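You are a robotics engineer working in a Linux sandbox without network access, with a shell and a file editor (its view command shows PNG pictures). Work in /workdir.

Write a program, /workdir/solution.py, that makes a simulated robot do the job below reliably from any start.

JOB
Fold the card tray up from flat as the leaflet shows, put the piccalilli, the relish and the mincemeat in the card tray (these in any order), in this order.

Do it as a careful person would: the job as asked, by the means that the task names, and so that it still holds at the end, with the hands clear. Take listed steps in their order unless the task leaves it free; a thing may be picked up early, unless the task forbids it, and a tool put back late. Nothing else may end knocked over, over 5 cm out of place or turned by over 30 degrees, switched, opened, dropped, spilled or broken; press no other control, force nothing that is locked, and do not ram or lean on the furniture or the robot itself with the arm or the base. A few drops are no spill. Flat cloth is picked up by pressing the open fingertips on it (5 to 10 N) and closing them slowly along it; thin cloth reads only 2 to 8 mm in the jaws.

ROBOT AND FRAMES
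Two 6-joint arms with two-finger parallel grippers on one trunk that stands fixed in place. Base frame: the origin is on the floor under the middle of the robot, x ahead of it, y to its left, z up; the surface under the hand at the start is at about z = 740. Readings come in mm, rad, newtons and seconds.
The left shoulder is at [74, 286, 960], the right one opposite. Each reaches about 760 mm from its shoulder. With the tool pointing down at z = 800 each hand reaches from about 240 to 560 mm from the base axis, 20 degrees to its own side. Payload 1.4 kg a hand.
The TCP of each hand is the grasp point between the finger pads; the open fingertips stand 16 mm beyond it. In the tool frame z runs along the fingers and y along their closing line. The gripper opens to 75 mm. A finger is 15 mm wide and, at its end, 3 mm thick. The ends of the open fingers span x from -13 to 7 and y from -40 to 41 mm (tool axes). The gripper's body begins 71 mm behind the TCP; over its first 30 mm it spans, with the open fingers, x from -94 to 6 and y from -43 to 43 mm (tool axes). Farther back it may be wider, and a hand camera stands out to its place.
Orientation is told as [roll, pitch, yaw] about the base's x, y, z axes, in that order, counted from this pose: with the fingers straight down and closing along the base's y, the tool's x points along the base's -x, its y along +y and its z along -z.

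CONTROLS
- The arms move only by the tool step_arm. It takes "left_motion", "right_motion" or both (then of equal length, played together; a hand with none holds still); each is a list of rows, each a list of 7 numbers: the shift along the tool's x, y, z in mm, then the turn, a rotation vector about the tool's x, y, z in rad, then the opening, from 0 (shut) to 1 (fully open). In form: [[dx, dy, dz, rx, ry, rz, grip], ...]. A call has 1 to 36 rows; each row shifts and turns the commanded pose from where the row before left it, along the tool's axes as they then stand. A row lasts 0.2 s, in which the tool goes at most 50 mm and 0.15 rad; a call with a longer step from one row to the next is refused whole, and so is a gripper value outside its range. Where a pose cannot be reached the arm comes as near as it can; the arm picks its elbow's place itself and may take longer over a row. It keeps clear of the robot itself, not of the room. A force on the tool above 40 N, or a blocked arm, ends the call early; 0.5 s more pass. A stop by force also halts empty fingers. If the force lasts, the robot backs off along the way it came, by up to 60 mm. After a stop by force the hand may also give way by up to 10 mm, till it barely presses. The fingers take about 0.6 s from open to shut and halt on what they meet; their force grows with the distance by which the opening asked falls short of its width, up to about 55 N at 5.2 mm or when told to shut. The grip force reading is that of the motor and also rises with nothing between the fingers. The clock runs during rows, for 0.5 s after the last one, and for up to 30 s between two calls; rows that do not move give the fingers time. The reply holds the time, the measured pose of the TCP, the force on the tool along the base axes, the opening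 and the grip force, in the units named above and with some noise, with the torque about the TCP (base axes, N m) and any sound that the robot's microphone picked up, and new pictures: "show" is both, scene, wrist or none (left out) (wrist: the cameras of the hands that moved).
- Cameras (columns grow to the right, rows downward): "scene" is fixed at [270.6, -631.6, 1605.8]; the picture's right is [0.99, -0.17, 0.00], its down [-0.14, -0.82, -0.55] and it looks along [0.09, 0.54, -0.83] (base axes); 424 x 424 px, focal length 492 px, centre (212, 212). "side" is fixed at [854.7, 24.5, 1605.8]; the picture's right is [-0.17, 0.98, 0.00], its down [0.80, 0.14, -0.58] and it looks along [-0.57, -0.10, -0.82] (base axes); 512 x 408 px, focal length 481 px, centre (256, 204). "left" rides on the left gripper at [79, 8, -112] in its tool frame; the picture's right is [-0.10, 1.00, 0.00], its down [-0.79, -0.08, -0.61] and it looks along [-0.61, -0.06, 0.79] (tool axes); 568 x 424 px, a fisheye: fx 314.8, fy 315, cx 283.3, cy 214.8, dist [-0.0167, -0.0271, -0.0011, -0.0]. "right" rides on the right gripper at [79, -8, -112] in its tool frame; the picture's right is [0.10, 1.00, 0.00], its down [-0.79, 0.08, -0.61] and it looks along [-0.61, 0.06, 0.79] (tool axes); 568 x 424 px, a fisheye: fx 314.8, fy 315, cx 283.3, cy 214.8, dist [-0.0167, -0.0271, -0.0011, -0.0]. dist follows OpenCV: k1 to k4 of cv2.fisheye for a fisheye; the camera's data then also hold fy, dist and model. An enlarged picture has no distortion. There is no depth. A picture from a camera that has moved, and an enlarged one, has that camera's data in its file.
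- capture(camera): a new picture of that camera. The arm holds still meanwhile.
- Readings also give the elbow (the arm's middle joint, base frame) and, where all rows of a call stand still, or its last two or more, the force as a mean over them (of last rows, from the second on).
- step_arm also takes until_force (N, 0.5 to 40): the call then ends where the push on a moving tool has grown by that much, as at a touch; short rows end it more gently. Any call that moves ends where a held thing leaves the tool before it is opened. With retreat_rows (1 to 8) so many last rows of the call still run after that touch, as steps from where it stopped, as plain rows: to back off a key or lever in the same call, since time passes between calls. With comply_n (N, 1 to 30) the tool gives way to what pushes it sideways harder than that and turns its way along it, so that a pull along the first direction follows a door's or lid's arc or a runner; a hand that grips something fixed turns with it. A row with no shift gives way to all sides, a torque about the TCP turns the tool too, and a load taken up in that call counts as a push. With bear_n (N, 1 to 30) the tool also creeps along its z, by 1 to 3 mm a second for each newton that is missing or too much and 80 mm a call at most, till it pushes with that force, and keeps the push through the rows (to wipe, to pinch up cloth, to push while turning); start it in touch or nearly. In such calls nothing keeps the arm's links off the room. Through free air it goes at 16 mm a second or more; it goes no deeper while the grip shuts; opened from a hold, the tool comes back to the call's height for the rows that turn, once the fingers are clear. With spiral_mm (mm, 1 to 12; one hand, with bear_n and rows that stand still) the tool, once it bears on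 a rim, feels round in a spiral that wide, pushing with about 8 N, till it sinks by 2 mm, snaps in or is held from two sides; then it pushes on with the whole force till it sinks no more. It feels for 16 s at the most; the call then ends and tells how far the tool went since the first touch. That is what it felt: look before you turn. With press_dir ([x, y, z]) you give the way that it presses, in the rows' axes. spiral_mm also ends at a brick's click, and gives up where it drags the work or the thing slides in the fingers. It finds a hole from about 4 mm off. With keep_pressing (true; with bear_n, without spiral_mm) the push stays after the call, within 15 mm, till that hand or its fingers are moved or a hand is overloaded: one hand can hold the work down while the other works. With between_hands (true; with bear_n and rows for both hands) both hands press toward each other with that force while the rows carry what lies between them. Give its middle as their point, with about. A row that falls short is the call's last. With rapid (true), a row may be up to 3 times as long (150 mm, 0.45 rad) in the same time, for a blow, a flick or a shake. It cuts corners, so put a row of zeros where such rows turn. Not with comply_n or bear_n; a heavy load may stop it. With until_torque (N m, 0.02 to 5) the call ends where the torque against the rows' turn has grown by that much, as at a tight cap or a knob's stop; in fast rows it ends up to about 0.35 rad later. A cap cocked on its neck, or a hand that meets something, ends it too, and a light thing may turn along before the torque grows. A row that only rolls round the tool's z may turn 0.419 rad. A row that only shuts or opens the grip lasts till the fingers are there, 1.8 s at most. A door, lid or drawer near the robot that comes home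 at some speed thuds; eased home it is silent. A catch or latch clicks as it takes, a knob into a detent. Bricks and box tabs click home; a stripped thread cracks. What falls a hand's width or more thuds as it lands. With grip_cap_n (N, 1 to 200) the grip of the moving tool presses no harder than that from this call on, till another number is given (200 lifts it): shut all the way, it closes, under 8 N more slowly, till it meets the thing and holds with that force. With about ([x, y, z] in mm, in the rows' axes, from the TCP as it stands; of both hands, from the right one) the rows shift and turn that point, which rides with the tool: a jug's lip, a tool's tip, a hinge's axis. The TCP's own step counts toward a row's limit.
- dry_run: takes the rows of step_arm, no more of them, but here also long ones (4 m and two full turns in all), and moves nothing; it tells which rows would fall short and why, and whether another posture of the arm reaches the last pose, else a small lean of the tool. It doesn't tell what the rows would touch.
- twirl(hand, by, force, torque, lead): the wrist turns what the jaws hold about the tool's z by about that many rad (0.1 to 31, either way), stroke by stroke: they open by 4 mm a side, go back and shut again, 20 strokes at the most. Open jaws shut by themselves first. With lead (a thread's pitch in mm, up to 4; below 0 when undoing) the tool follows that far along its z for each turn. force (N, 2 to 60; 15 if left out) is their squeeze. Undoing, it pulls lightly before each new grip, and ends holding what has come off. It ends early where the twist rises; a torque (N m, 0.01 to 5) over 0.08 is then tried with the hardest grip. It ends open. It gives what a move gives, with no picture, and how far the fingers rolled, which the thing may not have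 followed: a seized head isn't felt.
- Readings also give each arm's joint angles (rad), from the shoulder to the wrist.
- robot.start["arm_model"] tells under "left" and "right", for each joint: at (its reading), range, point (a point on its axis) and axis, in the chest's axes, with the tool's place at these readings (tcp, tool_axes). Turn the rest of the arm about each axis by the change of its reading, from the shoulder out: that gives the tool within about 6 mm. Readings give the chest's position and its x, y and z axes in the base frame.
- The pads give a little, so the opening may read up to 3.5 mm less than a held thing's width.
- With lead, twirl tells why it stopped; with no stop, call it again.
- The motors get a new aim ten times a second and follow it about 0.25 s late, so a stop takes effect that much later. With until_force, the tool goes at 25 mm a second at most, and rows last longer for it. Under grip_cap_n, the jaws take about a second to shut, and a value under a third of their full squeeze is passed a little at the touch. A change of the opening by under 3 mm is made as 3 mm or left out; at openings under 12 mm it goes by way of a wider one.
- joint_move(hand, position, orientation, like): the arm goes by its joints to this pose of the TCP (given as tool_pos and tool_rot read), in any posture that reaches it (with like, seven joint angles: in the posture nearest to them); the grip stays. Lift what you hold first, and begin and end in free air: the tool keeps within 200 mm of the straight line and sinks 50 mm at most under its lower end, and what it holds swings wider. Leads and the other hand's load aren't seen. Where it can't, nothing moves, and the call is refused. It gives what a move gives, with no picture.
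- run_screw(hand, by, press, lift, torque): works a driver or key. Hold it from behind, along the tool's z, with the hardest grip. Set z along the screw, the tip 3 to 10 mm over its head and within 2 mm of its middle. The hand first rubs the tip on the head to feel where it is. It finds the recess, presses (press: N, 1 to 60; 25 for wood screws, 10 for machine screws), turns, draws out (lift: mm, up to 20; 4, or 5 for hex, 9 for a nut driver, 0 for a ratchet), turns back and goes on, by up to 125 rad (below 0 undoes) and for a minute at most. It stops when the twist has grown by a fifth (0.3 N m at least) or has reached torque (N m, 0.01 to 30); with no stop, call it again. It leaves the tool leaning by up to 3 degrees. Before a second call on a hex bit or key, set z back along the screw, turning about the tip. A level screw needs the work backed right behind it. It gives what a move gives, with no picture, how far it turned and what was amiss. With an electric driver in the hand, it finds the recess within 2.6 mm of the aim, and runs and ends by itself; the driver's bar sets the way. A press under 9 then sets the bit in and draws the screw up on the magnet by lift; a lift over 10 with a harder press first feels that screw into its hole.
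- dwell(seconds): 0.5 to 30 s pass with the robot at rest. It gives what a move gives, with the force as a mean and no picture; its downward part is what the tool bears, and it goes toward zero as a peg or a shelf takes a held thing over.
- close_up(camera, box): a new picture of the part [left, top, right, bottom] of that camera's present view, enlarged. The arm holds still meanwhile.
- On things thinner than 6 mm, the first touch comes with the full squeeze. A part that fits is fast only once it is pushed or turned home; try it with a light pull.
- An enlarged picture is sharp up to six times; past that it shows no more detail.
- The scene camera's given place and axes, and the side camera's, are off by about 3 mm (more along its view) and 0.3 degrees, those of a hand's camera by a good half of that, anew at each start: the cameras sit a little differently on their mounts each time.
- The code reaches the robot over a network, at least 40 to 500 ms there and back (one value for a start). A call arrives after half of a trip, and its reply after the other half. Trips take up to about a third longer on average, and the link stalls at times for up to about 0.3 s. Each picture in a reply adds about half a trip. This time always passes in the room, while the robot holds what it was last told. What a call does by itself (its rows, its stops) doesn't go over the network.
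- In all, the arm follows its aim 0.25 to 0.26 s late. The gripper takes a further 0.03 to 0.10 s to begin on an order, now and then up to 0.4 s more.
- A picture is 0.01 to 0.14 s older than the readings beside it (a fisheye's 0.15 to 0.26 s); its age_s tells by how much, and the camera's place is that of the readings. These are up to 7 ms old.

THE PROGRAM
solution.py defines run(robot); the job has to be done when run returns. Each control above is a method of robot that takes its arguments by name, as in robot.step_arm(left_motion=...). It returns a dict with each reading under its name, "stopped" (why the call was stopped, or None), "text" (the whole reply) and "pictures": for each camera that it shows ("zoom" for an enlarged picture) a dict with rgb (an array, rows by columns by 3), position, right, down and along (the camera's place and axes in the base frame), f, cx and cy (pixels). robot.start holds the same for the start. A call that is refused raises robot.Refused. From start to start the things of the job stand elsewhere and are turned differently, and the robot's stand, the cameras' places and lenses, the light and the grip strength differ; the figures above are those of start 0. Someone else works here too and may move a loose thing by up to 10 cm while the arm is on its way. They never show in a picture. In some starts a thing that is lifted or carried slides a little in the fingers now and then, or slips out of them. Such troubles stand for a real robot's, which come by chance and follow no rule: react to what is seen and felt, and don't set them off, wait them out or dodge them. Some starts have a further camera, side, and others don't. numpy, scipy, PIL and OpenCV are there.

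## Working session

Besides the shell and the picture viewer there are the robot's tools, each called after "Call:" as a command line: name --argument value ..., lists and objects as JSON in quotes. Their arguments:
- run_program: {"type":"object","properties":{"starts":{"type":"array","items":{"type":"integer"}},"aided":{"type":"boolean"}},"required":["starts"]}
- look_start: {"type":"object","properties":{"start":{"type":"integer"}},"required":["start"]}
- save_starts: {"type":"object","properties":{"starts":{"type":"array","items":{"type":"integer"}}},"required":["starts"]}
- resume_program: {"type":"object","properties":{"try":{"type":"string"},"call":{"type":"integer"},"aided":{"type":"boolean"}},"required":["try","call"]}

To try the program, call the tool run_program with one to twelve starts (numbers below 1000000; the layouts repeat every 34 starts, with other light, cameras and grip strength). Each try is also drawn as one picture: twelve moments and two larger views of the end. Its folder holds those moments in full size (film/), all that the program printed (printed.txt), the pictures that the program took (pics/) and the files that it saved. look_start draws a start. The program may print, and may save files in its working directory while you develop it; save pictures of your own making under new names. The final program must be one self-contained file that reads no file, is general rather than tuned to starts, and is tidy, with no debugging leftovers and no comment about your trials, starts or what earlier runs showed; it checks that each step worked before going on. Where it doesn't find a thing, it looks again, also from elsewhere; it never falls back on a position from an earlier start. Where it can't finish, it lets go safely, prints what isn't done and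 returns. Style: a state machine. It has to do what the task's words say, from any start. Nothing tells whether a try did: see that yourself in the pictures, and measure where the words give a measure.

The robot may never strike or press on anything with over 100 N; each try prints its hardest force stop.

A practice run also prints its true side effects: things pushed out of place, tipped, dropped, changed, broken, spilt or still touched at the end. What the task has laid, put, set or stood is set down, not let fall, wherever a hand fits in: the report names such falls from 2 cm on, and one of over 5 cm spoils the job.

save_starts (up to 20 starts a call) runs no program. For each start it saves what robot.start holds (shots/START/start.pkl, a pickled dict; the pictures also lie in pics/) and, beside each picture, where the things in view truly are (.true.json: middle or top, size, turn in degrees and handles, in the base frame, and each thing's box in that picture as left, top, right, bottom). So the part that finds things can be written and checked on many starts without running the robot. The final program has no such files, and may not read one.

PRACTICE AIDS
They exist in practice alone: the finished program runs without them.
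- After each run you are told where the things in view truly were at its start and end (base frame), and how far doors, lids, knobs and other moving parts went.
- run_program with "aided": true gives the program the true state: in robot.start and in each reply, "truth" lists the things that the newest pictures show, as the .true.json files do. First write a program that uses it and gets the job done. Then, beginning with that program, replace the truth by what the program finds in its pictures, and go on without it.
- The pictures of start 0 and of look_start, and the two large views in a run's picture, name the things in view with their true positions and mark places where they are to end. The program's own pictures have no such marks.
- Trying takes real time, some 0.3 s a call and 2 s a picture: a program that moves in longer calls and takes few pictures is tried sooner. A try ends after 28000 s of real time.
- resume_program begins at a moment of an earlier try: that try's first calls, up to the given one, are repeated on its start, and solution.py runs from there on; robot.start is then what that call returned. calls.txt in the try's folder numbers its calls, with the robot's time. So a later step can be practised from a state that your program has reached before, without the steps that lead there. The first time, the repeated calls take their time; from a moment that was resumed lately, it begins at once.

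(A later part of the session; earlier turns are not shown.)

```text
truly, at the end (base frame, mm): card tray middle [377.0, -8.0, 741.0], turned 78.0 degrees; piccalilli middle [390.0, 53.0, 778.0], turned -39.0 degrees; card tray inside top [373.0, -7.0, 743.0], turned 78.0 degrees; relish middle [376.0, -10.0, 778.0], turned -23.0 degrees; mincemeat middle [363.0, -70.0, 778.0], turned 143.0 degrees; card tray left wall top middle [353.0, -116.0, 790.0], turned to 87.1 degrees (shut 90.0, open 0.0); card tray right wall top middle [401.0, 100.0, 790.0], turned to 87.4 degrees (shut 90.0, open 0.0); card tray left outer wall middle [353.0, -119.0, 766.0], turned to 89.4 degrees (shut 90.0, open 0.0); card tray right outer wall middle [402.0, 103.0, 766.0], turned to 89.4 degrees (shut 90.0, open 0.0); card tray left front ear middle [385.0, -122.0, 764.0], turned to 89.5 degrees (shut 90.0, open 0.0); card tray left inner wall middle [354.0, -112.0, 766.0], turned to 92.1 degrees (shut 90.0, open 0.0); card tray right inner wall middle [400.0, 96.0, 766.0], turned to 91.8 degrees (shut 90.0, open 0.0); card tray right back ear middle [370.0, 107.0, 764.0], turned to 89.5 degrees (shut 90.0, open 0.0); card tray right front ear middle [433.0, 93.0, 764.0], turned to 89.5 degrees (shut 90.0, open 0.0); card tray left back ear middle [322.0, -108.0, 764.0], turned to 89.5 degrees (shut 90.0, open 0.0); card tray front wall middle [433.0, -20.0, 766.0], turned to 89.4 degrees (shut 90.0, open 0.0)
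truly, parts that move: card tray back wall turns from 90 (shut) to 0 (open) degrees: -0 at the start, -0 to 142.3 on the way, 89.4 at the end; card tray right back ear turns from 90 (shut) to 0 (open) degrees: -0 at the start, -17.5 to 163.7 on the way, 89.5 at the end; card tray right outer wall turns from 90 (shut) to 0 (open) degrees: 0 at the start, -0.3 to 90.7 on the way, 89.4 at the end; card tray right wall top turns from 90 (shut) to 0 (open) degrees: -0 at the start, -0.6 to 89 on the way, 87.4 at the end; card tray right inner wall turns from 90 (shut) to 0 (open) degrees: -0 at the start, -0 to 123.9 on the way, 91.8 at the end; card tray left back ear turns from 90 (shut) to 0 (open) degrees: 0 at the start, -17.5 to 164.9 on the way, 89.5 at the end; card tray front wall turns from 90 (shut) to 0 (open) degrees: -0 at the start, -0 to 139.5 on the way, 89.4 at the end; card tray right front ear turns from 90 (shut) to 0 (open) degrees: 0 at the start, -10.4 to 142.7 on the way, 89.5 at the end
Done: the tray is folded and holds the three jars.

start 129: the program ran to its end; ended at 1059 s after 426 calls; force stops 0; side effects: none; picture: runs/108_start129/film.png
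truly, at the start (base frame, mm): card tray middle [378.0, -46.0, 741.0], turned -101.0 degrees; piccalilli middle [507.0, 216.0, 775.0], turned -105.0 degrees; card tray inside top [382.0, -47.0, 743.0], turned -101.0 degrees; relish middle [385.0, -366.0, 775.0], turned 39.0 degrees; mincemeat middle [526.0, -313.0, 775.0], turned 67.0 degrees; card tray right wall top middle [348.0, -208.0, 741.0], turned to -0.0 degrees (shut 90.0, open 0.0); card tray left front ear middle [326.0, 100.0, 741.0], turned to -0.0 degrees (shut 90.0, open 0.0); card tray right inner wall middle [343.0, -235.0, 741.0], turned to -0.0 degrees (shut 90.0, open 0.0); card tray right outer wall middle [353.0, -182.0, 741.0], turned to 0.0 degrees (shut 90.0, open 0.0); card tray right front ear middle [275.0, -164.0, 741.0], turned to 0.0 degrees (shut 90.0, open 0.0); card tray left outer wall middle [404.0, 89.0, 741.0], turned to 0.0 degrees (shut 90.0, open 0.0); card tray left wall top middle [409.0, 115.0, 741.0], turned to -0.0 degrees (shut 90.0, open 0.0); card tray right back ear middle [431.0, -193.0, 741.0], turned to -0.0 degrees (shut 90.0, open 0.0); card tray front wall middle [299.0, -31.0, 741.0], turned to -0.0 degrees (shut 90.0, open 0.0); card tray left inner wall middle [414.0, 142.0, 741.0], turned to -0.0 degrees (shut 90.0, open 0.0); card tray left back ear middle [481.0, 71.0, 741.0], turned to 0.0 degrees (shut 90.0, open 0.0)
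truly, at the end (base frame, mm): card tray middle [379.0, -50.0, 741.0], turned -100.0 degrees; piccalilli middle [389.0, 12.0, 778.0], turned -114.0 degrees; card tray inside top [383.0, -51.0, 743.0], turned -100.0 degrees; relish middle [378.0, -51.0, 778.0], turned 74.0 degrees; mincemeat middle [368.0, -111.0, 778.0], turned 58.0 degrees; card tray right wall top middle [360.0, -159.0, 790.0], turned to 87.1 degrees (shut 90.0, open 0.0); card tray left wall top middle [398.0, 58.0, 790.0], turned to 87.0 degrees (shut 90.0, open 0.0); card tray right outer wall middle [360.0, -162.0, 766.0], turned to 89.4 degrees (shut 90.0, open 0.0); card tray right inner wall middle [361.0, -155.0, 766.0], turned to 92.1 degrees (shut 90.0, open 0.0); card tray left outer wall middle [398.0, 62.0, 766.0], turned to 89.4 degrees (shut 90.0, open 0.0); card tray left back ear middle [429.0, 53.0, 764.0], turned to 89.5 degrees (shut 90.0, open 0.0); card tray left inner wall middle [397.0, 55.0, 766.0], turned to 92.2 degrees (shut 90.0, open 0.0); card tray left front ear middle [366.0, 64.0, 764.0], turned to 89.5 degrees (shut 90.0, open 0.0); card tray front wall middle [323.0, -41.0, 766.0], turned to 89.4 degrees (shut 90.0, open 0.0); card tray back wall middle [435.0, -60.0, 766.0], turned to 89.4 degrees (shut 90.0, open 0.0); leaflet middle [681.0, -63.0, 873.0], turned -91.0 degrees
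truly, parts that move: card tray right wall top turns from 90 (shut) to 0 (open) degrees: -0 at the start, -1.8 to 88.6 on the way, 87.1 at the end; card tray left front ear turns from 90 (shut) to 0 (open) degrees: -0 at the start, -10.7 to 163.4 on the way, 89.5 at the end; card tray right inner wall turns from 90 (shut) to 0 (open) degrees: -0 at the start, -0 to 132.8 on the way, 92.1 at the end; card tray right outer wall turns from 90 (shut) to 0 (open) degrees: 0 at the start, -0.2 to 90.7 on the way, 89.4 at the end; card tray right front ear turns from 90 (shut) to 0 (open) degrees: 0 at the start, -10.7 to 163.2 on the way, 89.5 at the end; card tray left outer wall turns from 90 (shut) to 0 (open) degrees: 0 at the start, -0.3 to 90.8 on the way, 89.4 at the end; card tray left wall top turns from 90 (shut) to 0 (open) degrees: -0 at the start, -0.5 to 88.6 on the way, 87 at the end; card tray right back ear turns from 90 (shut) to 0 (open) degrees: -0 at the start, -8.2 to 145.1 on the way, 89.5 at the end
Done: the tray is folded and holds the three jars.

start 130: the program ran to its end; ended at 998 s after 441 calls; force stops 0; side effects: none; picture: runs/108_start130/film.png
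truly, at the start (base frame, mm): card tray middle [466.0, 85.0, 741.0], turned 86.0 degrees; piccalilli middle [349.0, 247.0, 775.0], turned 170.0 degrees; card tray inside top [462.0, 85.0, 743.0], turned 86.0 degrees; relish middle [541.0, -318.0, 775.0], turned 116.0 degrees; mincemeat middle [608.0, -169.0, 775.0], turned 3.0 degrees; card tray left back ear middle [378.0, -44.0, 741.0], turned to 0.0 degrees (shut 90.0, open 0.0); card tray back wall middle [386.0, 91.0, 741.0], turned to -0.0 degrees (shut 90.0, open 0.0); card tray left inner wall middle [452.0, -107.0, 741.0], turned to -0.0 degrees (shut 90.0, open 0.0); card tray left wall top middle [454.0, -80.0, 741.0], turned to -0.0 degrees (shut 90.0, open 0.0); card tray left outer wall middle [456.0, -53.0, 741.0], turned to 0.0 degrees (shut 90.0, open 0.0); card tray right back ear middle [397.0, 224.0, 741.0], turned to -0.0 degrees (shut 90.0, open 0.0); card tray left front ear middle [536.0, -55.0, 741.0], turned to -0.0 degrees (shut 90.0, open 0.0); card tray right outer wall middle [477.0, 222.0, 741.0], turned to 0.0 degrees (shut 90.0, open 0.0); card tray right wall top middle [479.0, 249.0, 741.0], turned to -0.0 degrees (shut 90.0, open 0.0); card tray right inner wall middle [481.0, 276.0, 741.0], turned to -0.0 degrees (shut 90.0, open 0.0); card tray front wall middle [547.0, 79.0, 741.0], turned to -0.0 degrees (shut 90.0, open 0.0)
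truly, at the end (base frame, mm): card tray middle [391.0, -15.0, 741.0], turned 80.0 degrees; piccalilli middle [403.0, 47.0, 778.0], turned 115.0 degrees; card tray inside top [387.0, -14.0, 743.0], turned 80.0 degrees; relish middle [379.0, -77.0, 778.0], turned 106.0 degrees; mincemeat middle [392.0, -17.0, 778.0], turned 21.0 degrees; card tray left wall top middle [371.0, -123.0, 790.0], turned to 86.8 degrees (shut 90.0, open 0.0); card tray right wall top middle [411.0, 94.0, 790.0], turned to 88.6 degrees (shut 90.0, open 0.0); card tray left outer wall middle [370.0, -126.0, 766.0], turned to 89.4 degrees (shut 90.0, open 0.0); card tray left inner wall middle [372.0, -119.0, 766.0], turned to 92.3 degrees (shut 90.0, open 0.0); card tray left front ear middle [403.0, -129.0, 764.0], turned to 89.5 degrees (shut 90.0, open 0.0); card tray left back ear middle [339.0, -117.0, 764.0], turned to 89.5 degrees (shut 90.0, open 0.0); card tray right outer wall middle [412.0, 97.0, 766.0], turned to 89.4 degrees (shut 90.0, open 0.0); card tray right front ear middle [443.0, 88.0, 764.0], turned to 89.5 degrees (shut 90.0, open 0.0); card tray right inner wall middle [410.0, 90.0, 766.0], turned to 90.5 degrees (shut 90.0, open 0.0); card tray right back ear middle [379.0, 99.0, 764.0], turned to 89.5 degrees (shut 90.0, open 0.0); card tray front wall middle [447.0, -25.0, 766.0], turned to 89.4 degrees (shut 90.0, open 0.0)
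truly, parts that move: card tray left back ear turns from 90 (shut) to 0 (open) degrees: 0 at the start, -14.6 to 164.3 on the way, 89.5 at the end; card tray back wall turns from 90 (shut) to 0 (open) degrees: -0 at the start, -0 to 141.5 on the way, 89.4 at the end; card tray left inner wall turns from 90 (shut) to 0 (open) degrees: -0 at the start, -0 to 131.5 on the way, 92.3 at the end; card tray left wall top turns from 90 (shut) to 0 (open) degrees: -0 at the start, -1.4 to 88.4 on the way, 86.8 at the end; card tray left outer wall turns from 90 (shut) to 0 (open) degrees: 0 at the start, -0.2 to 90.7 on the way, 89.4 at the end; card tray right back ear turns from 90 (shut) to 0 (open) degrees: -0 at the start, -14.6 to 163.3 on the way, 89.5 at the end; card tray left front ear turns from 90 (shut) to 0 (open) degrees: -0 at the start, -10.6 to 147.1 on the way, 89.5 at the end; card tray right outer wall turns from 90 (shut) to 0 (open) degrees: 0 at the start, -0.9 to 90.7 on the way, 89.4 at the end
Done: the tray is folded and holds the three jars.

start 131: the program ran to its end; ended at 1177 s after 501 calls; force stops 0; side effects: none; picture: runs/108_start131/film.png
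truly, at the start (base frame, mm): card tray middle [521.0, 32.0, 741.0], turned 101.0 degrees; piccalilli middle [423.0, 466.0, 775.0], turned 73.0 degrees; card tray inside top [517.0, 32.0, 743.0], turned 101.0 degrees; relish middle [687.0, -186.0, 775.0], turned 34.0 degrees; mincemeat middle [461.0, -227.0, 775.0], turned -54.0 degrees; card tray right back ear middle [417.0, 149.0, 741.0], turned to -0.0 degrees (shut 90.0, open 0.0); card tray back wall middle [442.0, 17.0, 741.0], turned to -0.0 degrees (shut 90.0, open 0.0); card tray right outer wall middle [494.0, 167.0, 741.0], turned to 0.0 degrees (shut 90.0, open 0.0); card tray right wall top middle [489.0, 194.0, 741.0], turned to -0.0 degrees (shut 90.0, open 0.0); card tray right inner wall middle [484.0, 221.0, 741.0], turned to -0.0 degrees (shut 90.0, open 0.0); card tray right front ear middle [573.0, 180.0, 741.0], turned to 0.0 degrees (shut 90.0, open 0.0); card tray left back ear middle [469.0, -115.0, 741.0], turned to 0.0 degrees (shut 90.0, open 0.0); card tray front wall middle [600.0, 48.0, 741.0], turned to -0.0 degrees (shut 90.0, open 0.0); card tray left outer wall middle [547.0, -103.0, 741.0], turned to 0.0 degrees (shut 90.0, open 0.0); card tray left wall top middle [553.0, -129.0, 741.0], turned to -0.0 degrees (shut 90.0, open 0.0); card tray left inner wall middle [558.0, -156.0, 741.0], turned to -0.0 degrees (shut 90.0, open 0.0)
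truly, at the end (base frame, mm): card tray middle [384.0, -15.0, 741.0], turned 81.0 degrees; piccalilli middle [393.0, 45.0, 778.0], turned 19.0 degrees; card tray inside top [380.0, -14.0, 743.0], turned 81.0 degrees; relish middle [385.0, -16.0, 778.0], turned 135.0 degrees; mincemeat middle [376.0, -76.0, 778.0], turned -17.0 degrees; card tray left wall top middle [368.0, -124.0, 790.0], turned to 87.2 degrees (shut 90.0, open 0.0); card tray right wall top middle [401.0, 94.0, 790.0], turned to 87.2 degrees (shut 90.0, open 0.0); card tray left outer wall middle [367.0, -127.0, 766.0], turned to 89.4 degrees (shut 90.0, open 0.0); card tray left inner wall middle [368.0, -120.0, 766.0], turned to 92.0 degrees (shut 90.0, open 0.0); card tray right outer wall middle [401.0, 97.0, 766.0], turned to 89.4 degrees (shut 90.0, open 0.0); card tray left back ear middle [336.0, -119.0, 764.0], turned to 89.5 degrees (shut 90.0, open 0.0); card tray left front ear middle [400.0, -129.0, 764.0], turned to 89.5 degrees (shut 90.0, open 0.0); card tray right front ear middle [433.0, 89.0, 764.0], turned to 89.5 degrees (shut 90.0, open 0.0); card tray right inner wall middle [400.0, 90.0, 766.0], turned to 92.0 degrees (shut 90.0, open 0.0); card tray right back ear middle [369.0, 99.0, 764.0], turned to 89.5 degrees (shut 90.0, open 0.0); card tray back wall middle [328.0, -6.0, 766.0], turned to 89.4 degrees (shut 90.0, open 0.0)
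truly, parts that move: card tray right back ear turns from 90 (shut) to 0 (open) degrees: -0 at the start, -10.8 to 163.8 on the way, 89.5 at the end; card tray back wall turns from 90 (shut) to 0 (open) degrees: -0 at the start, -0 to 139.7 on the way, 89.4 at the end; card tray right outer wall turns from 90 (shut) to 0 (open) degrees: 0 at the start, -0.5 to 90.8 on the way, 89.4 at the end; card tray right wall top turns from 90 (shut) to 0 (open) degrees: -0 at the start, -0 to 88.7 on the way, 87.2 at the end; card tray right inner wall turns from 90 (shut) to 0 (open) degrees: -0 at the start, -0 to 123.4 on the way, 92 at the end; card tray right front ear turns from 90 (shut) to 0 (open) degrees: 0 at the start, -10.1 to 142.5 on the way, 89.5 at the end; card tray left back ear turns from 90 (shut) to 0 (open) degrees: 0 at the start, -10.8 to 163.4 on the way, 89.5 at the end; card tray front wall turns from 90 (shut) to 0 (open) degrees: -0 at the start, -0 to 139.4 on the way, 89.4 at the end
load: stopped in row 7 (right hand): the held thing left the tool; the commanded pose is now the measured one
Done: the tray is folded and holds the three jars.

start 132: the program ran to its end; ended at 1290 s after 483 calls; force stops 0; side effects: none; picture: runs/108_start132/film.png
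truly, at the start (base frame, mm): card tray middle [502.0, 97.0, 741.0], turned -148.0 degrees; piccalilli middle [459.0, 375.0, 775.0], turned 102.0 degrees; card tray inside top [504.0, 94.0, 743.0], turned -148.0 degrees; relish middle [571.0, -283.0, 775.0], turned 72.0 degrees; mincemeat middle [450.0, -145.0, 775.0], turned 125.0 degrees; card tray right front ear middle [346.0, 92.0, 741.0], turned to 0.0 degrees (shut 90.0, open 0.0); card tray front wall middle [459.0, 165.0, 741.0], turned to -0.0 degrees (shut 90.0, open 0.0); card tray right outer wall middle [386.0, 23.0, 741.0], turned to 0.0 degrees (shut 90.0, open 0.0); card tray right wall top middle [363.0, 9.0, 741.0], turned to -0.0 degrees (shut 90.0, open 0.0); card tray right inner wall middle [341.0, -6.0, 741.0], turned to -0.0 degrees (shut 90.0, open 0.0); card tray left front ear middle [573.0, 236.0, 741.0], turned to -0.0 degrees (shut 90.0, open 0.0); card tray right back ear middle [431.0, -42.0, 741.0], turned to -0.0 degrees (shut 90.0, open 0.0); card tray back wall middle [546.0, 29.0, 741.0], turned to -0.0 degrees (shut 90.0, open 0.0); card tray left outer wall middle [618.0, 171.0, 741.0], turned to 0.0 degrees (shut 90.0, open 0.0); card tray left wall top middle [641.0, 186.0, 741.0], turned to -0.0 degrees (shut 90.0, open 0.0); card tray left inner wall middle [664.0, 200.0, 741.0], turned to -0.0 degrees (shut 90.0, open 0.0)
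truly, at the end (base frame, mm): card tray middle [392.0, -6.0, 741.0], turned -101.0 degrees; piccalilli middle [404.0, 51.0, 778.0], turned 46.0 degrees; relish middle [377.0, -69.0, 778.0], turned 105.0 degrees; mincemeat middle [393.0, -7.0, 778.0], turned 159.0 degrees; card tray left wall top middle [413.0, 102.0, 790.0], turned to 86.8 degrees (shut 90.0, open 0.0); card tray right wall top middle [370.0, -114.0, 790.0], turned to 87.3 degrees (shut 90.0, open 0.0); card tray left outer wall middle [414.0, 105.0, 766.0], turned to 89.4 degrees (shut 90.0, open 0.0); card tray left front ear middle [382.0, 108.0, 764.0], turned to 89.5 degrees (shut 90.0, open 0.0); card tray left inner wall middle [412.0, 98.0, 766.0], turned to 92.3 degrees (shut 90.0, open 0.0); card tray right outer wall middle [369.0, -117.0, 766.0], turned to 89.4 degrees (shut 90.0, open 0.0); card tray left back ear middle [445.0, 95.0, 764.0], turned to 89.5 degrees (shut 90.0, open 0.0); card tray right inner wall middle [371.0, -110.0, 766.0], turned to 91.8 degrees (shut 90.0, open 0.0); card tray right front ear middle [338.0, -108.0, 764.0], turned to 89.5 degrees (shut 90.0, open 0.0); card tray right back ear middle [402.0, -120.0, 764.0], turned to 89.5 degrees (shut 90.0, open 0.0); card tray front wall middle [336.0, 5.0, 766.0], turned to 89.4 degrees (shut 90.0, open 0.0); card tray back wall middle [447.0, -17.0, 766.0], turned to 89.4 degrees (shut 90.0, open 0.0)
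truly, parts that move: card tray right front ear turns from 90 (shut) to 0 (open) degrees: 0 at the start, -13 to 163.3 on the way, 89.5 at the end; card tray front wall turns from 90 (shut) to 0 (open) degrees: -0 at the start, -0 to 140.8 on the way, 89.4 at the end; card tray right outer wall turns from 90 (shut) to 0 (open) degrees: 0 at the start, -0.2 to 90.7 on the way, 89.4 at the end; card tray right wall top turns from 90 (shut) to 0 (open) degrees: -0 at the start, -2.1 to 88.8 on the way, 87.3 at the end; card tray right inner wall turns from 90 (shut) to 0 (open) degrees: -0 at the start, -0 to 130.8 on the way, 91.8 at the end; card tray left front ear turns from 90 (shut) to 0 (open) degrees: -0 at the start, -13 to 164.1 on the way, 89.5 at the end; card tray right back ear turns from 90 (shut) to 0 (open) degrees: -0 at the start, -7.3 to 140.7 on the way, 89.5 at the end; card tray back wall turns from 90 (shut) to 0 (open) degrees: -0 at the start, -0 to 138 on the way, 89.4 at the end
Done: the tray is folded and holds the three jars.

start 133: the program ran to its end; ended at 1201 s after 495 calls; force stops 0; side effects: none; picture: runs/108_start133/film.png
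truly, at the start (base frame, mm): card tray middle [319.0, 95.0, 741.0], turned 64.0 degrees; piccalilli middle [496.0, 385.0, 775.0], turned 46.0 degrees; card tray inside top [316.0, 97.0, 743.0], turned 64.0 degrees; relish middle [467.0, -141.0, 775.0], turned 130.0 degrees; mincemeat middle [476.0, 13.0, 775.0], turned 5.0 degrees; card tray right outer wall middle [379.0, 219.0, 741.0], turned to 0.0 degrees (shut 90.0, open 0.0); card tray right back ear middle [306.0, 251.0, 741.0], turned to -0.0 degrees (shut 90.0, open 0.0); card tray right wall top middle [391.0, 244.0, 741.0], turned to -0.0 degrees (shut 90.0, open 0.0); card tray right inner wall middle [402.0, 268.0, 741.0], turned to -0.0 degrees (shut 90.0, open 0.0); card tray right front ear middle [449.0, 182.0, 741.0], turned to 0.0 degrees (shut 90.0, open 0.0); card tray back wall middle [246.0, 130.0, 741.0], turned to -0.0 degrees (shut 90.0, open 0.0); card tray front wall middle [392.0, 60.0, 741.0], turned to -0.0 degrees (shut 90.0, open 0.0); card tray left back ear middle [189.0, 9.0, 741.0], turned to 0.0 degrees (shut 90.0, open 0.0); card tray left outer wall middle [259.0, -28.0, 741.0], turned to 0.0 degrees (shut 90.0, open 0.0); card tray left front ear middle [332.0, -60.0, 741.0], turned to -0.0 degrees (shut 90.0, open 0.0); card tray left wall top middle [247.0, -53.0, 741.0], turned to -0.0 degrees (shut 90.0, open 0.0)
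truly, at the end (base frame, mm): card tray middle [398.0, -12.0, 741.0], turned 81.0 degrees; piccalilli middle [407.0, 49.0, 778.0], turned 37.0 degrees; card tray inside top [394.0, -12.0, 743.0], turned 81.0 degrees; relish middle [389.0, -72.0, 778.0], turned 165.0 degrees; mincemeat middle [400.0, -11.0, 778.0], turned -48.0 degrees; card tray left wall top middle [381.0, -121.0, 790.0], turned to 88.3 degrees (shut 90.0, open 0.0); card tray right wall top middle [415.0, 97.0, 790.0], turned to 87.5 degrees (shut 90.0, open 0.0); card tray left outer wall middle [380.0, -124.0, 766.0], turned to 89.4 degrees (shut 90.0, open 0.0); card tray left inner wall middle [381.0, -117.0, 766.0], turned to 90.8 degrees (shut 90.0, open 0.0); card tray left front ear middle [413.0, -126.0, 764.0], turned to 89.5 degrees (shut 90.0, open 0.0); card tray right outer wall middle [415.0, 100.0, 766.0], turned to 89.4 degrees (shut 90.0, open 0.0); card tray right front ear middle [446.0, 92.0, 764.0], turned to 89.5 degrees (shut 90.0, open 0.0); card tray right inner wall middle [414.0, 93.0, 766.0], turned to 91.7 degrees (shut 90.0, open 0.0); card tray right back ear middle [383.0, 102.0, 764.0], turned to 89.5 degrees (shut 90.0, open 0.0); leaflet middle [704.0, 94.0, 873.0], turned -99.0 degrees; card tray back wall middle [342.0, -3.0, 766.0], turned to 89.4 degrees (shut 90.0, open 0.0)
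truly, parts that move: card tray right outer wall turns from 90 (shut) to 0 (open) degrees: 0 at the start, -0.3 to 91 on the way, 89.4 at the end; card tray right back ear turns from 90 (shut) to 0 (open) degrees: -0 at the start, -9.9 to 163.6 on the way, 89.5 at the end; card tray right wall top turns from 90 (shut) to 0 (open) degrees: -0 at the start, -0.7 to 89.1 on the way, 87.5 at the end; card tray right inner wall turns from 90 (shut) to 0 (open) degrees: -0 at the start, -0 to 123.1 on the way, 91.7 at the end; card tray right front ear turns from 90 (shut) to 0 (open) degrees: 0 at the start, -11.4 to 142.2 on the way, 89.5 at the end; card tray back wall turns from 90 (shut) to 0 (open) degrees: -0 at the start, -0 to 139.3 on the way, 89.4 at the end; card tray front wall turns from 90 (shut) to 0 (open) degrees: -0 at the start, -0 to 140 on the way, 89.4 at the end; card tray left back ear turns from 90 (shut) to 0 (open) degrees: 0 at the start, -9.9 to 163.5 on the way, 89.5 at the end
Done: the tray is folded and holds the three jars.

start 134: the program ran to its end; ended at 1093 s after 471 calls; force stops 0; side effects: none; picture: runs/108_start134/film.png
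truly, at the start (base frame, mm): card tray middle [471.0, -13.0, 741.0], turned 87.0 degrees; piccalilli middle [434.0, 292.0, 775.0], turned -58.0 degrees; card tray inside top [467.0, -13.0, 743.0], turned 87.0 degrees; relish middle [545.0, -265.0, 775.0], turned 161.0 degrees; mincemeat middle [580.0, -426.0, 775.0], turned 22.0 degrees; card tray right back ear middle [399.0, 125.0, 741.0], turned to -0.0 degrees (shut 90.0, open 0.0); card tray back wall middle [390.0, -9.0, 741.0], turned to -0.0 degrees (shut 90.0, open 0.0); card tray right outer wall middle [479.0, 124.0, 741.0], turned to 0.0 degrees (shut 90.0, open 0.0); card tray right wall top middle [480.0, 151.0, 741.0], turned to -0.0 degrees (shut 90.0, open 0.0); card tray right inner wall middle [482.0, 178.0, 741.0], turned to -0.0 degrees (shut 90.0, open 0.0); card tray left back ear middle [384.0, -143.0, 741.0], turned to 0.0 degrees (shut 90.0, open 0.0); card tray right front ear middle [558.0, 116.0, 741.0], turned to 0.0 degrees (shut 90.0, open 0.0); card tray front wall middle [551.0, -18.0, 741.0], turned to -0.0 degrees (shut 90.0, open 0.0); card tray left outer wall middle [463.0, -151.0, 741.0], turned to 0.0 degrees (shut 90.0, open 0.0); card tray left wall top middle [462.0, -178.0, 741.0], turned to -0.0 degrees (shut 90.0, open 0.0); card tray left inner wall middle [460.0, -205.0, 741.0], turned to -0.0 degrees (shut 90.0, open 0.0)
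truly, at the end (base frame, mm): card tray middle [396.0, -17.0, 741.0], turned 81.0 degrees; piccalilli middle [406.0, 44.0, 778.0], turned -112.0 degrees; card tray inside top [392.0, -16.0, 743.0], turned 81.0 degrees; relish middle [385.0, -77.0, 778.0], turned -164.0 degrees; mincemeat middle [394.0, -22.0, 778.0], turned 73.0 degrees; card tray left wall top middle [378.0, -126.0, 790.0], turned to 88.3 degrees (shut 90.0, open 0.0); card tray right wall top middle [413.0, 92.0, 790.0], turned to 87.0 degrees (shut 90.0, open 0.0); card tray left outer wall middle [378.0, -129.0, 766.0], turned to 89.4 degrees (shut 90.0, open 0.0); card tray left inner wall middle [379.0, -122.0, 766.0], turned to 90.8 degrees (shut 90.0, open 0.0); card tray left back ear middle [347.0, -120.0, 764.0], turned to 89.5 degrees (shut 90.0, open 0.0); card tray left front ear middle [410.0, -130.0, 764.0], turned to 89.5 degrees (shut 90.0, open 0.0); card tray right outer wall middle [413.0, 96.0, 766.0], turned to 89.4 degrees (shut 90.0, open 0.0); card tray right front ear middle [445.0, 87.0, 764.0], turned to 89.5 degrees (shut 90.0, open 0.0); card tray right inner wall middle [412.0, 88.0, 766.0], turned to 92.2 degrees (shut 90.0, open 0.0); card tray right back ear middle [381.0, 97.0, 764.0], turned to 89.5 degrees (shut 90.0, open 0.0); card tray back wall middle [340.0, -8.0, 766.0], turned to 89.4 degrees (shut 90.0, open 0.0)
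truly, parts that move: card tray right back ear turns from 90 (shut) to 0 (open) degrees: -0 at the start, -13.7 to 164.1 on the way, 89.5 at the end; card tray back wall turns from 90 (shut) to 0 (open) degrees: -0 at the start, -0 to 141.1 on the way, 89.4 at the end; card tray right outer wall turns from 90 (shut) to 0 (open) degrees: 0 at the start, -0.3 to 90.7 on the way, 89.4 at the end; card tray right wall top turns from 90 (shut) to 0 (open) degrees: -0 at the start, -0.3 to 88.5 on the way, 87 at the end; card tray right inner wall turns from 90 (shut) to 0 (open) degrees: -0 at the start, -0 to 124.8 on the way, 92.2 at the end; card tray left back ear turns from 90 (shut) to 0 (open) degrees: 0 at the start, -13.7 to 163.8 on the way, 89.5 at the end; card tray right front ear turns from 90 (shut) to 0 (open) degrees: 0 at the start, -7.6 to 143.9 on the way, 89.5 at the end; card tray front wall turns from 90 (shut) to 0 (open) degrees: -0 at the start, -0 to 138.2 on the way, 89.4 at the end
Done: the tray is folded and holds the three jars.
```

View /workdir/runs/108_start131/film.png

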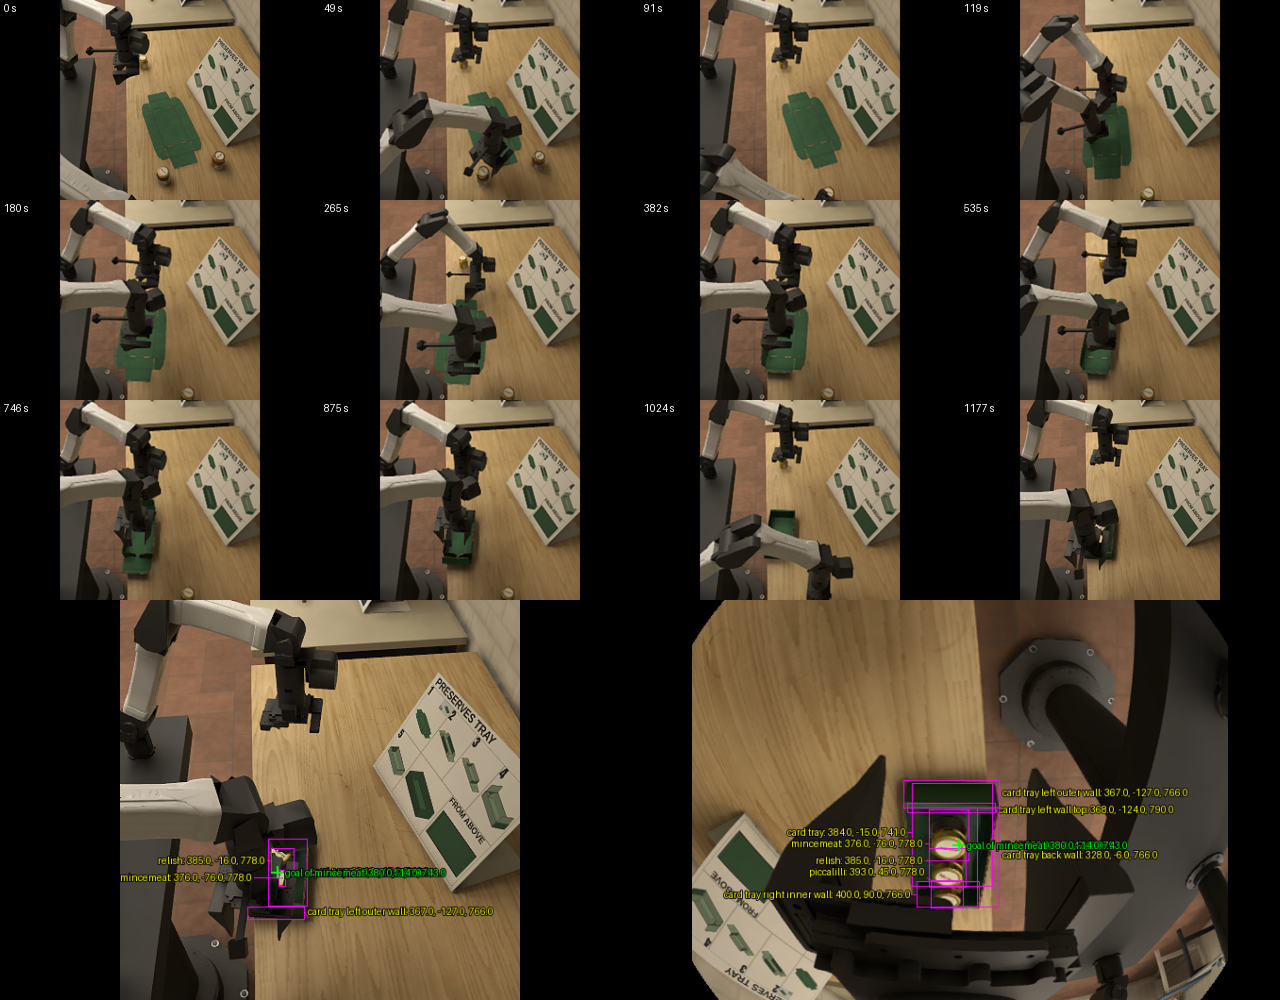

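```bash
cd /workdir && cp solution.py tmp/solution_run108.py && rm -rf tmp/src_run108 && cp -r src tmp/src_run108; ls runs/108_start131 runs/108_start131/film; cat runs/108_start131/printed.txt; grep -n -i "left the tool\|thud" runs/108_start*/calls.txt | cut -c1-250 | head -20; tail -60 runs/108_start131/calls.txt | cut -c1-160
```

```text
runs/108_start131:
calls.txt
film
film.png
pics
printed.txt
solution.py

runs/108_start131/film:
00_0s.png
01_49s.png
02_91s.png
03_119s.png
04_180s.png
05_265s.png
06_382s.png
07_535s.png
08_746s.png
09_875s.png
10_1024s.png
11_1177s.png
load: stopped in row 7 (right hand): the held thing left the tool; the commanded pose is now the measured one
Done: the tray is folded and holds the three jars.
442 1072.0 s capture
443 1072.4 s capture
444 1076.7 s step_arm
445 1077.0 s capture
446 1077.4 s capture
447 1079.5 s dry_run
448 1079.7 s dry_run
449 1081.7 s step_arm
450 1084.9 s step_arm
451 1085.2 s capture
452 1087.1 s step_arm
453 1087.4 s capture
454 1091.6 s step_arm
455 1097.4 s step_arm
456 1097.6 s capture
457 1099.5 s step_arm
458 1101.1 s step_arm
459 1102.7 s step_arm
460 1104.2 s step_arm
461 1105.8 s step_arm
462 1107.3 s step_arm
463 1108.9 s step_arm
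464 1110.5 s step_arm
465 1113.5 s step_arm
466 1117.7 s step_arm
467 1118.7 s joint_move
468 1119.7 s joint_move
469 1119.9 s capture
470 1120.3 s capture
471 1124.7 s step_arm
472 1124.9 s capture
473 1125.3 s capture
474 1127.7 s dry_run
475 1128.0 s dry_run
476 1129.7 s step_arm
477 1132.9 s step_arm
478 1133.1 s capture
479 1135.1 s step_arm
480 1135.3 s capture
481 1139.5 s step_arm
482 1145.3 s step_arm
483 1145.6 s capture
484 1147.5 s step_arm
485 1149.1 s step_arm
486 1150.7 s step_arm
487 1152.3 s step_arm
488 1153.9 s step_arm
489 1155.5 s step_arm
490 1157.0 s step_arm
491 1158.6 s step_arm
492 1161.8 s step_arm
493 1166.0 s step_arm
494 1166.9 s joint_move
495 1167.9 s joint_move
496 1168.2 s capture
497 1168.6 s capture
498 1173.0 s step_arm
499 1173.3 s capture
500 1173.6 s capture
501 1177.0 s step_arm
```

Call:
run_program --starts '[5135,5136,5137,5138,5139,5140,5141,5142,5143,5144,5145,5146]'

```text
start 5135: the program ran to its end; ended at 985 s after 428 calls; force stops 0; side effects: none; picture: runs/109_start5135/film.png
truly, at the start (base frame, mm): card tray middle [371.0, -20.0, 741.0], turned 58.0 degrees; piccalilli middle [398.0, 399.0, 775.0], turned -40.0 degrees; card tray inside top [368.0, -17.0, 743.0], turned 58.0 degrees; relish middle [539.0, -308.0, 775.0], turned 57.0 degrees; mincemeat middle [387.0, -218.0, 775.0], turned -10.0 degrees; card tray back wall middle [303.0, 23.0, 741.0], turned to -0.0 degrees (shut 90.0, open 0.0); card tray left outer wall middle [298.0, -136.0, 741.0], turned to 0.0 degrees (shut 90.0, open 0.0); card tray left wall top middle [284.0, -159.0, 741.0], turned to -0.0 degrees (shut 90.0, open 0.0); card tray left inner wall middle [269.0, -182.0, 741.0], turned to -0.0 degrees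 (shut 90.0, open 0.0); card tray right back ear middle [375.0, 136.0, 741.0], turned to -0.0 degrees (shut 90.0, open 0.0); card tray left front ear middle [367.0, -176.0, 741.0], turned to -0.0 degrees (shut 90.0, open 0.0); card tray left back ear middle [233.0, -92.0, 741.0], turned to 0.0 degrees (shut 90.0, open 0.0); card tray right outer wall middle [444.0, 97.0, 741.0], turned to 0.0 degrees (shut 90.0, open 0.0); card tray front wall middle [439.0, -62.0, 741.0], turned to -0.0 degrees (shut 90.0, open 0.0); card tray right wall top middle [459.0, 120.0, 741.0], turned to -0.0 degrees (shut 90.0, open 0.0); card tray right inner wall middle [473.0, 143.0, 741.0], turned to -0.0 degrees (shut 90.0, open 0.0)
truly, at the end (base frame, mm): card tray middle [385.0, -12.0, 741.0], turned 80.0 degrees; piccalilli middle [398.0, 49.0, 778.0], turned -94.0 degrees; card tray inside top [381.0, -11.0, 743.0], turned 80.0 degrees; relish middle [375.0, -70.0, 778.0], turned 48.0 degrees; mincemeat middle [386.0, -11.0, 778.0], turned 24.0 degrees; card tray right wall top middle [405.0, 97.0, 790.0], turned to 88.1 degrees (shut 90.0, open 0.0); card tray left wall top middle [365.0, -120.0, 790.0], turned to 86.8 degrees (shut 90.0, open 0.0); card tray right outer wall middle [406.0, 100.0, 766.0], turned to 89.4 degrees (shut 90.0, open 0.0); card tray left outer wall middle [365.0, -123.0, 766.0], turned to 89.4 degrees (shut 90.0, open 0.0); card tray right front ear middle [437.0, 91.0, 764.0], turned to 89.5 degrees (shut 90.0, open 0.0); card tray right inner wall middle [405.0, 93.0, 766.0], turned to 91.1 degrees (shut 90.0, open 0.0); card tray left inner wall middle [366.0, -116.0, 766.0], turned to 92.3 degrees (shut 90.0, open 0.0); card tray left front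 ear middle [397.0, -126.0, 764.0], turned to 89.5 degrees (shut 90.0, open 0.0); card tray left back ear middle [334.0, -114.0, 764.0], turned to 89.5 degrees (shut 90.0, open 0.0); card tray right back ear middle [374.0, 103.0, 764.0], turned to 89.5 degrees (shut 90.0, open 0.0); card tray front wall middle [441.0, -22.0, 766.0], turned to 89.4 degrees (shut 90.0, open 0.0)
truly, parts that move: card tray back wall turns from 90 (shut) to 0 (open) degrees: -0 at the start, -0 to 141.6 on the way, 89.4 at the end; card tray left outer wall turns from 90 (shut) to 0 (open) degrees: 0 at the start, -0.5 to 90.7 on the way, 89.4 at the end; card tray left wall top turns from 90 (shut) to 0 (open) degrees: -0 at the start, -0.8 to 88.4 on the way, 86.8 at the end; card tray left inner wall turns from 90 (shut) to 0 (open) degrees: -0 at the start, -0 to 133.1 on the way, 92.3 at the end; card tray right back ear turns from 90 (shut) to 0 (open) degrees: -0 at the start, -14.8 to 163.8 on the way, 89.5 at the end; card tray left front ear turns from 90 (shut) to 0 (open) degrees: -0 at the start, -9.1 to 147.3 on the way, 89.5 at the end; card tray left back ear turns from 90 (shut) to 0 (open) degrees: 0 at the start, -14.8 to 163.5 on the way, 89.5 at the end; card tray right outer wall turns from 90 (shut) to 0 (open) degrees: 0 at the start, -0.3 to 90.7 on the way, 89.4 at the end
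Done: the tray is folded and holds the three jars.

start 5136: the program ran to its end; ended at 1095 s after 512 calls; force stops 0; side effects: none; picture: runs/109_start5136/film.png
truly, at the start (base frame, mm): card tray middle [433.0, -54.0, 741.0], turned 94.0 degrees; piccalilli middle [446.0, 307.0, 775.0], turned -116.0 degrees; card tray inside top [429.0, -54.0, 743.0], turned 94.0 degrees; relish middle [494.0, -390.0, 775.0], turned -99.0 degrees; mincemeat middle [315.0, -364.0, 775.0], turned -59.0 degrees; card tray left back ear middle [364.0, -194.0, 741.0], turned to 0.0 degrees (shut 90.0, open 0.0); card tray right back ear middle [345.0, 75.0, 741.0], turned to -0.0 degrees (shut 90.0, open 0.0); card tray left inner wall middle [446.0, -245.0, 741.0], turned to -0.0 degrees (shut 90.0, open 0.0); card tray left wall top middle [445.0, -219.0, 741.0], turned to -0.0 degrees (shut 90.0, open 0.0); card tray left outer wall middle [443.0, -191.0, 741.0], turned to 0.0 degrees (shut 90.0, open 0.0); card tray back wall middle [353.0, -60.0, 741.0], turned to -0.0 degrees (shut 90.0, open 0.0); card tray right outer wall middle [424.0, 83.0, 741.0], turned to 0.0 degrees (shut 90.0, open 0.0); card tray right wall top middle [422.0, 110.0, 741.0], turned to -0.0 degrees (shut 90.0, open 0.0); card tray right inner wall middle [420.0, 137.0, 741.0], turned to -0.0 degrees (shut 90.0, open 0.0); card tray left front ear middle [522.0, -183.0, 741.0], turned to -0.0 degrees (shut 90.0, open 0.0); card tray right front ear middle [503.0, 85.0, 741.0], turned to 0.0 degrees (shut 90.0, open 0.0)
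truly, at the end (base frame, mm): card tray middle [393.0, -17.0, 741.0], turned 77.0 degrees; piccalilli middle [409.0, 45.0, 778.0], turned -173.0 degrees; card tray inside top [390.0, -16.0, 743.0], turned 77.0 degrees; relish middle [379.0, -78.0, 778.0], turned -67.0 degrees; mincemeat middle [393.0, -18.0, 778.0], turned -57.0 degrees; card tray left wall top middle [368.0, -124.0, 790.0], turned to 86.9 degrees (shut 90.0, open 0.0); card tray right wall top middle [419.0, 90.0, 790.0], turned to 87.9 degrees (shut 90.0, open 0.0); card tray left outer wall middle [367.0, -128.0, 766.0], turned to 89.4 degrees (shut 90.0, open 0.0); card tray right outer wall middle [420.0, 93.0, 766.0], turned to 89.4 degrees (shut 90.0, open 0.0); card tray left inner wall middle [369.0, -121.0, 766.0], turned to 92.2 degrees (shut 90.0, open 0.0); card tray left front ear middle [400.0, -132.0, 764.0], turned to 89.5 degrees (shut 90.0, open 0.0); card tray left back ear middle [337.0, -117.0, 764.0], turned to 89.5 degrees (shut 90.0, open 0.0); card tray right inner wall middle [418.0, 87.0, 766.0], turned to 91.3 degrees (shut 90.0, open 0.0); card tray right back ear middle [387.0, 98.0, 764.0], turned to 89.5 degrees (shut 90.0, open 0.0); card tray right front ear middle [450.0, 83.0, 764.0], turned to 89.5 degrees (shut 90.0, open 0.0); card tray front wall middle [449.0, -30.0, 766.0], turned to 89.4 degrees (shut 90.0, open 0.0)
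truly, parts that move: card tray left back ear turns from 90 (shut) to 0 (open) degrees: 0 at the start, -19.8 to 164.1 on the way, 89.5 at the end; card tray right back ear turns from 90 (shut) to 0 (open) degrees: -0 at the start, -19.8 to 162.5 on the way, 89.5 at the end; card tray left inner wall turns from 90 (shut) to 0 (open) degrees: -0 at the start, -0 to 133 on the way, 92.2 at the end; card tray left wall top turns from 90 (shut) to 0 (open) degrees: -0 at the start, -0.4 to 88.5 on the way, 86.9 at the end; card tray left outer wall turns from 90 (shut) to 0 (open) degrees: 0 at the start, -0.4 to 90.7 on the way, 89.4 at the end; card tray back wall turns from 90 (shut) to 0 (open) degrees: -0 at the start, -0 to 143.1 on the way, 89.4 at the end; card tray right outer wall turns from 90 (shut) to 0 (open) degrees: 0 at the start, -0.6 to 90.6 on the way, 89.4 at the end; card tray right wall top turns from 90 (shut) to 0 (open) degrees: -0 at the start, -0.6 to 89.4 on the way, 87.9 at the end
Done: the tray is folded and holds the three jars.

start 5137: the program ran to its end; ended at 1051 s after 445 calls; force stops 0; side effects: none; picture: runs/109_start5137/film.png
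truly, at the start (base frame, mm): card tray middle [407.0, -47.0, 741.0], turned -117.0 degrees; piccalilli middle [292.0, 281.0, 775.0], turned -128.0 degrees; card tray inside top [411.0, -49.0, 743.0], turned -117.0 degrees; relish middle [509.0, -283.0, 775.0], turned 179.0 degrees; mincemeat middle [345.0, -414.0, 775.0], turned 45.0 degrees; card tray left front ear middle [398.0, 109.0, 741.0], turned to -0.0 degrees (shut 90.0, open 0.0); card tray front wall middle [335.0, -10.0, 741.0], turned to -0.0 degrees (shut 90.0, open 0.0); card tray right inner wall middle [320.0, -217.0, 741.0], turned to -0.0 degrees (shut 90.0, open 0.0); card tray right back ear middle [416.0, -202.0, 741.0], turned to -0.0 degrees (shut 90.0, open 0.0); card tray right wall top middle [332.0, -193.0, 741.0], turned to -0.0 degrees (shut 90.0, open 0.0); card tray right outer wall middle [344.0, -169.0, 741.0], turned to 0.0 degrees (shut 90.0, open 0.0); card tray left outer wall middle [470.0, 76.0, 741.0], turned to 0.0 degrees (shut 90.0, open 0.0); card tray left wall top middle [482.0, 100.0, 741.0], turned to -0.0 degrees (shut 90.0, open 0.0); card tray left inner wall middle [494.0, 124.0, 741.0], turned to -0.0 degrees (shut 90.0, open 0.0); card tray right front ear middle [275.0, -130.0, 741.0], turned to 0.0 degrees (shut 90.0, open 0.0); card tray left back ear middle [539.0, 37.0, 741.0], turned to 0.0 degrees (shut 90.0, open 0.0)
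truly, at the end (base frame, mm): card tray middle [386.0, 14.0, 741.0], turned -99.0 degrees; piccalilli middle [396.0, 76.0, 778.0], turned 179.0 degrees; card tray inside top [390.0, 14.0, 743.0], turned -99.0 degrees; relish middle [376.0, -46.0, 778.0], turned -145.0 degrees; mincemeat middle [388.0, 13.0, 778.0], turned 82.0 degrees; card tray right wall top middle [369.0, -94.0, 790.0], turned to 86.8 degrees (shut 90.0, open 0.0); card tray left wall top middle [402.0, 123.0, 790.0], turned to 87.5 degrees (shut 90.0, open 0.0); card tray right outer wall middle [368.0, -98.0, 766.0], turned to 89.4 degrees (shut 90.0, open 0.0); card tray right inner wall middle [369.0, -91.0, 766.0], turned to 92.3 degrees (shut 90.0, open 0.0); card tray right front ear middle [337.0, -89.0, 764.0], turned to 89.5 degrees (shut 90.0, open 0.0); card tray right back ear middle [401.0, -99.0, 764.0], turned to 89.5 degrees (shut 90.0, open 0.0); card tray left outer wall middle [403.0, 127.0, 766.0], turned to 89.4 degrees (shut 90.0, open 0.0); card tray left back ear middle [434.0, 118.0, 764.0], turned to 89.5 degrees (shut 90.0, open 0.0); card tray left inner wall middle [402.0, 120.0, 766.0], turned to 91.7 degrees (shut 90.0, open 0.0); card tray left front ear middle [371.0, 128.0, 764.0], turned to 89.5 degrees (shut 90.0, open 0.0); card tray front wall middle [330.0, 23.0, 766.0], turned to 89.4 degrees (shut 90.0, open 0.0)
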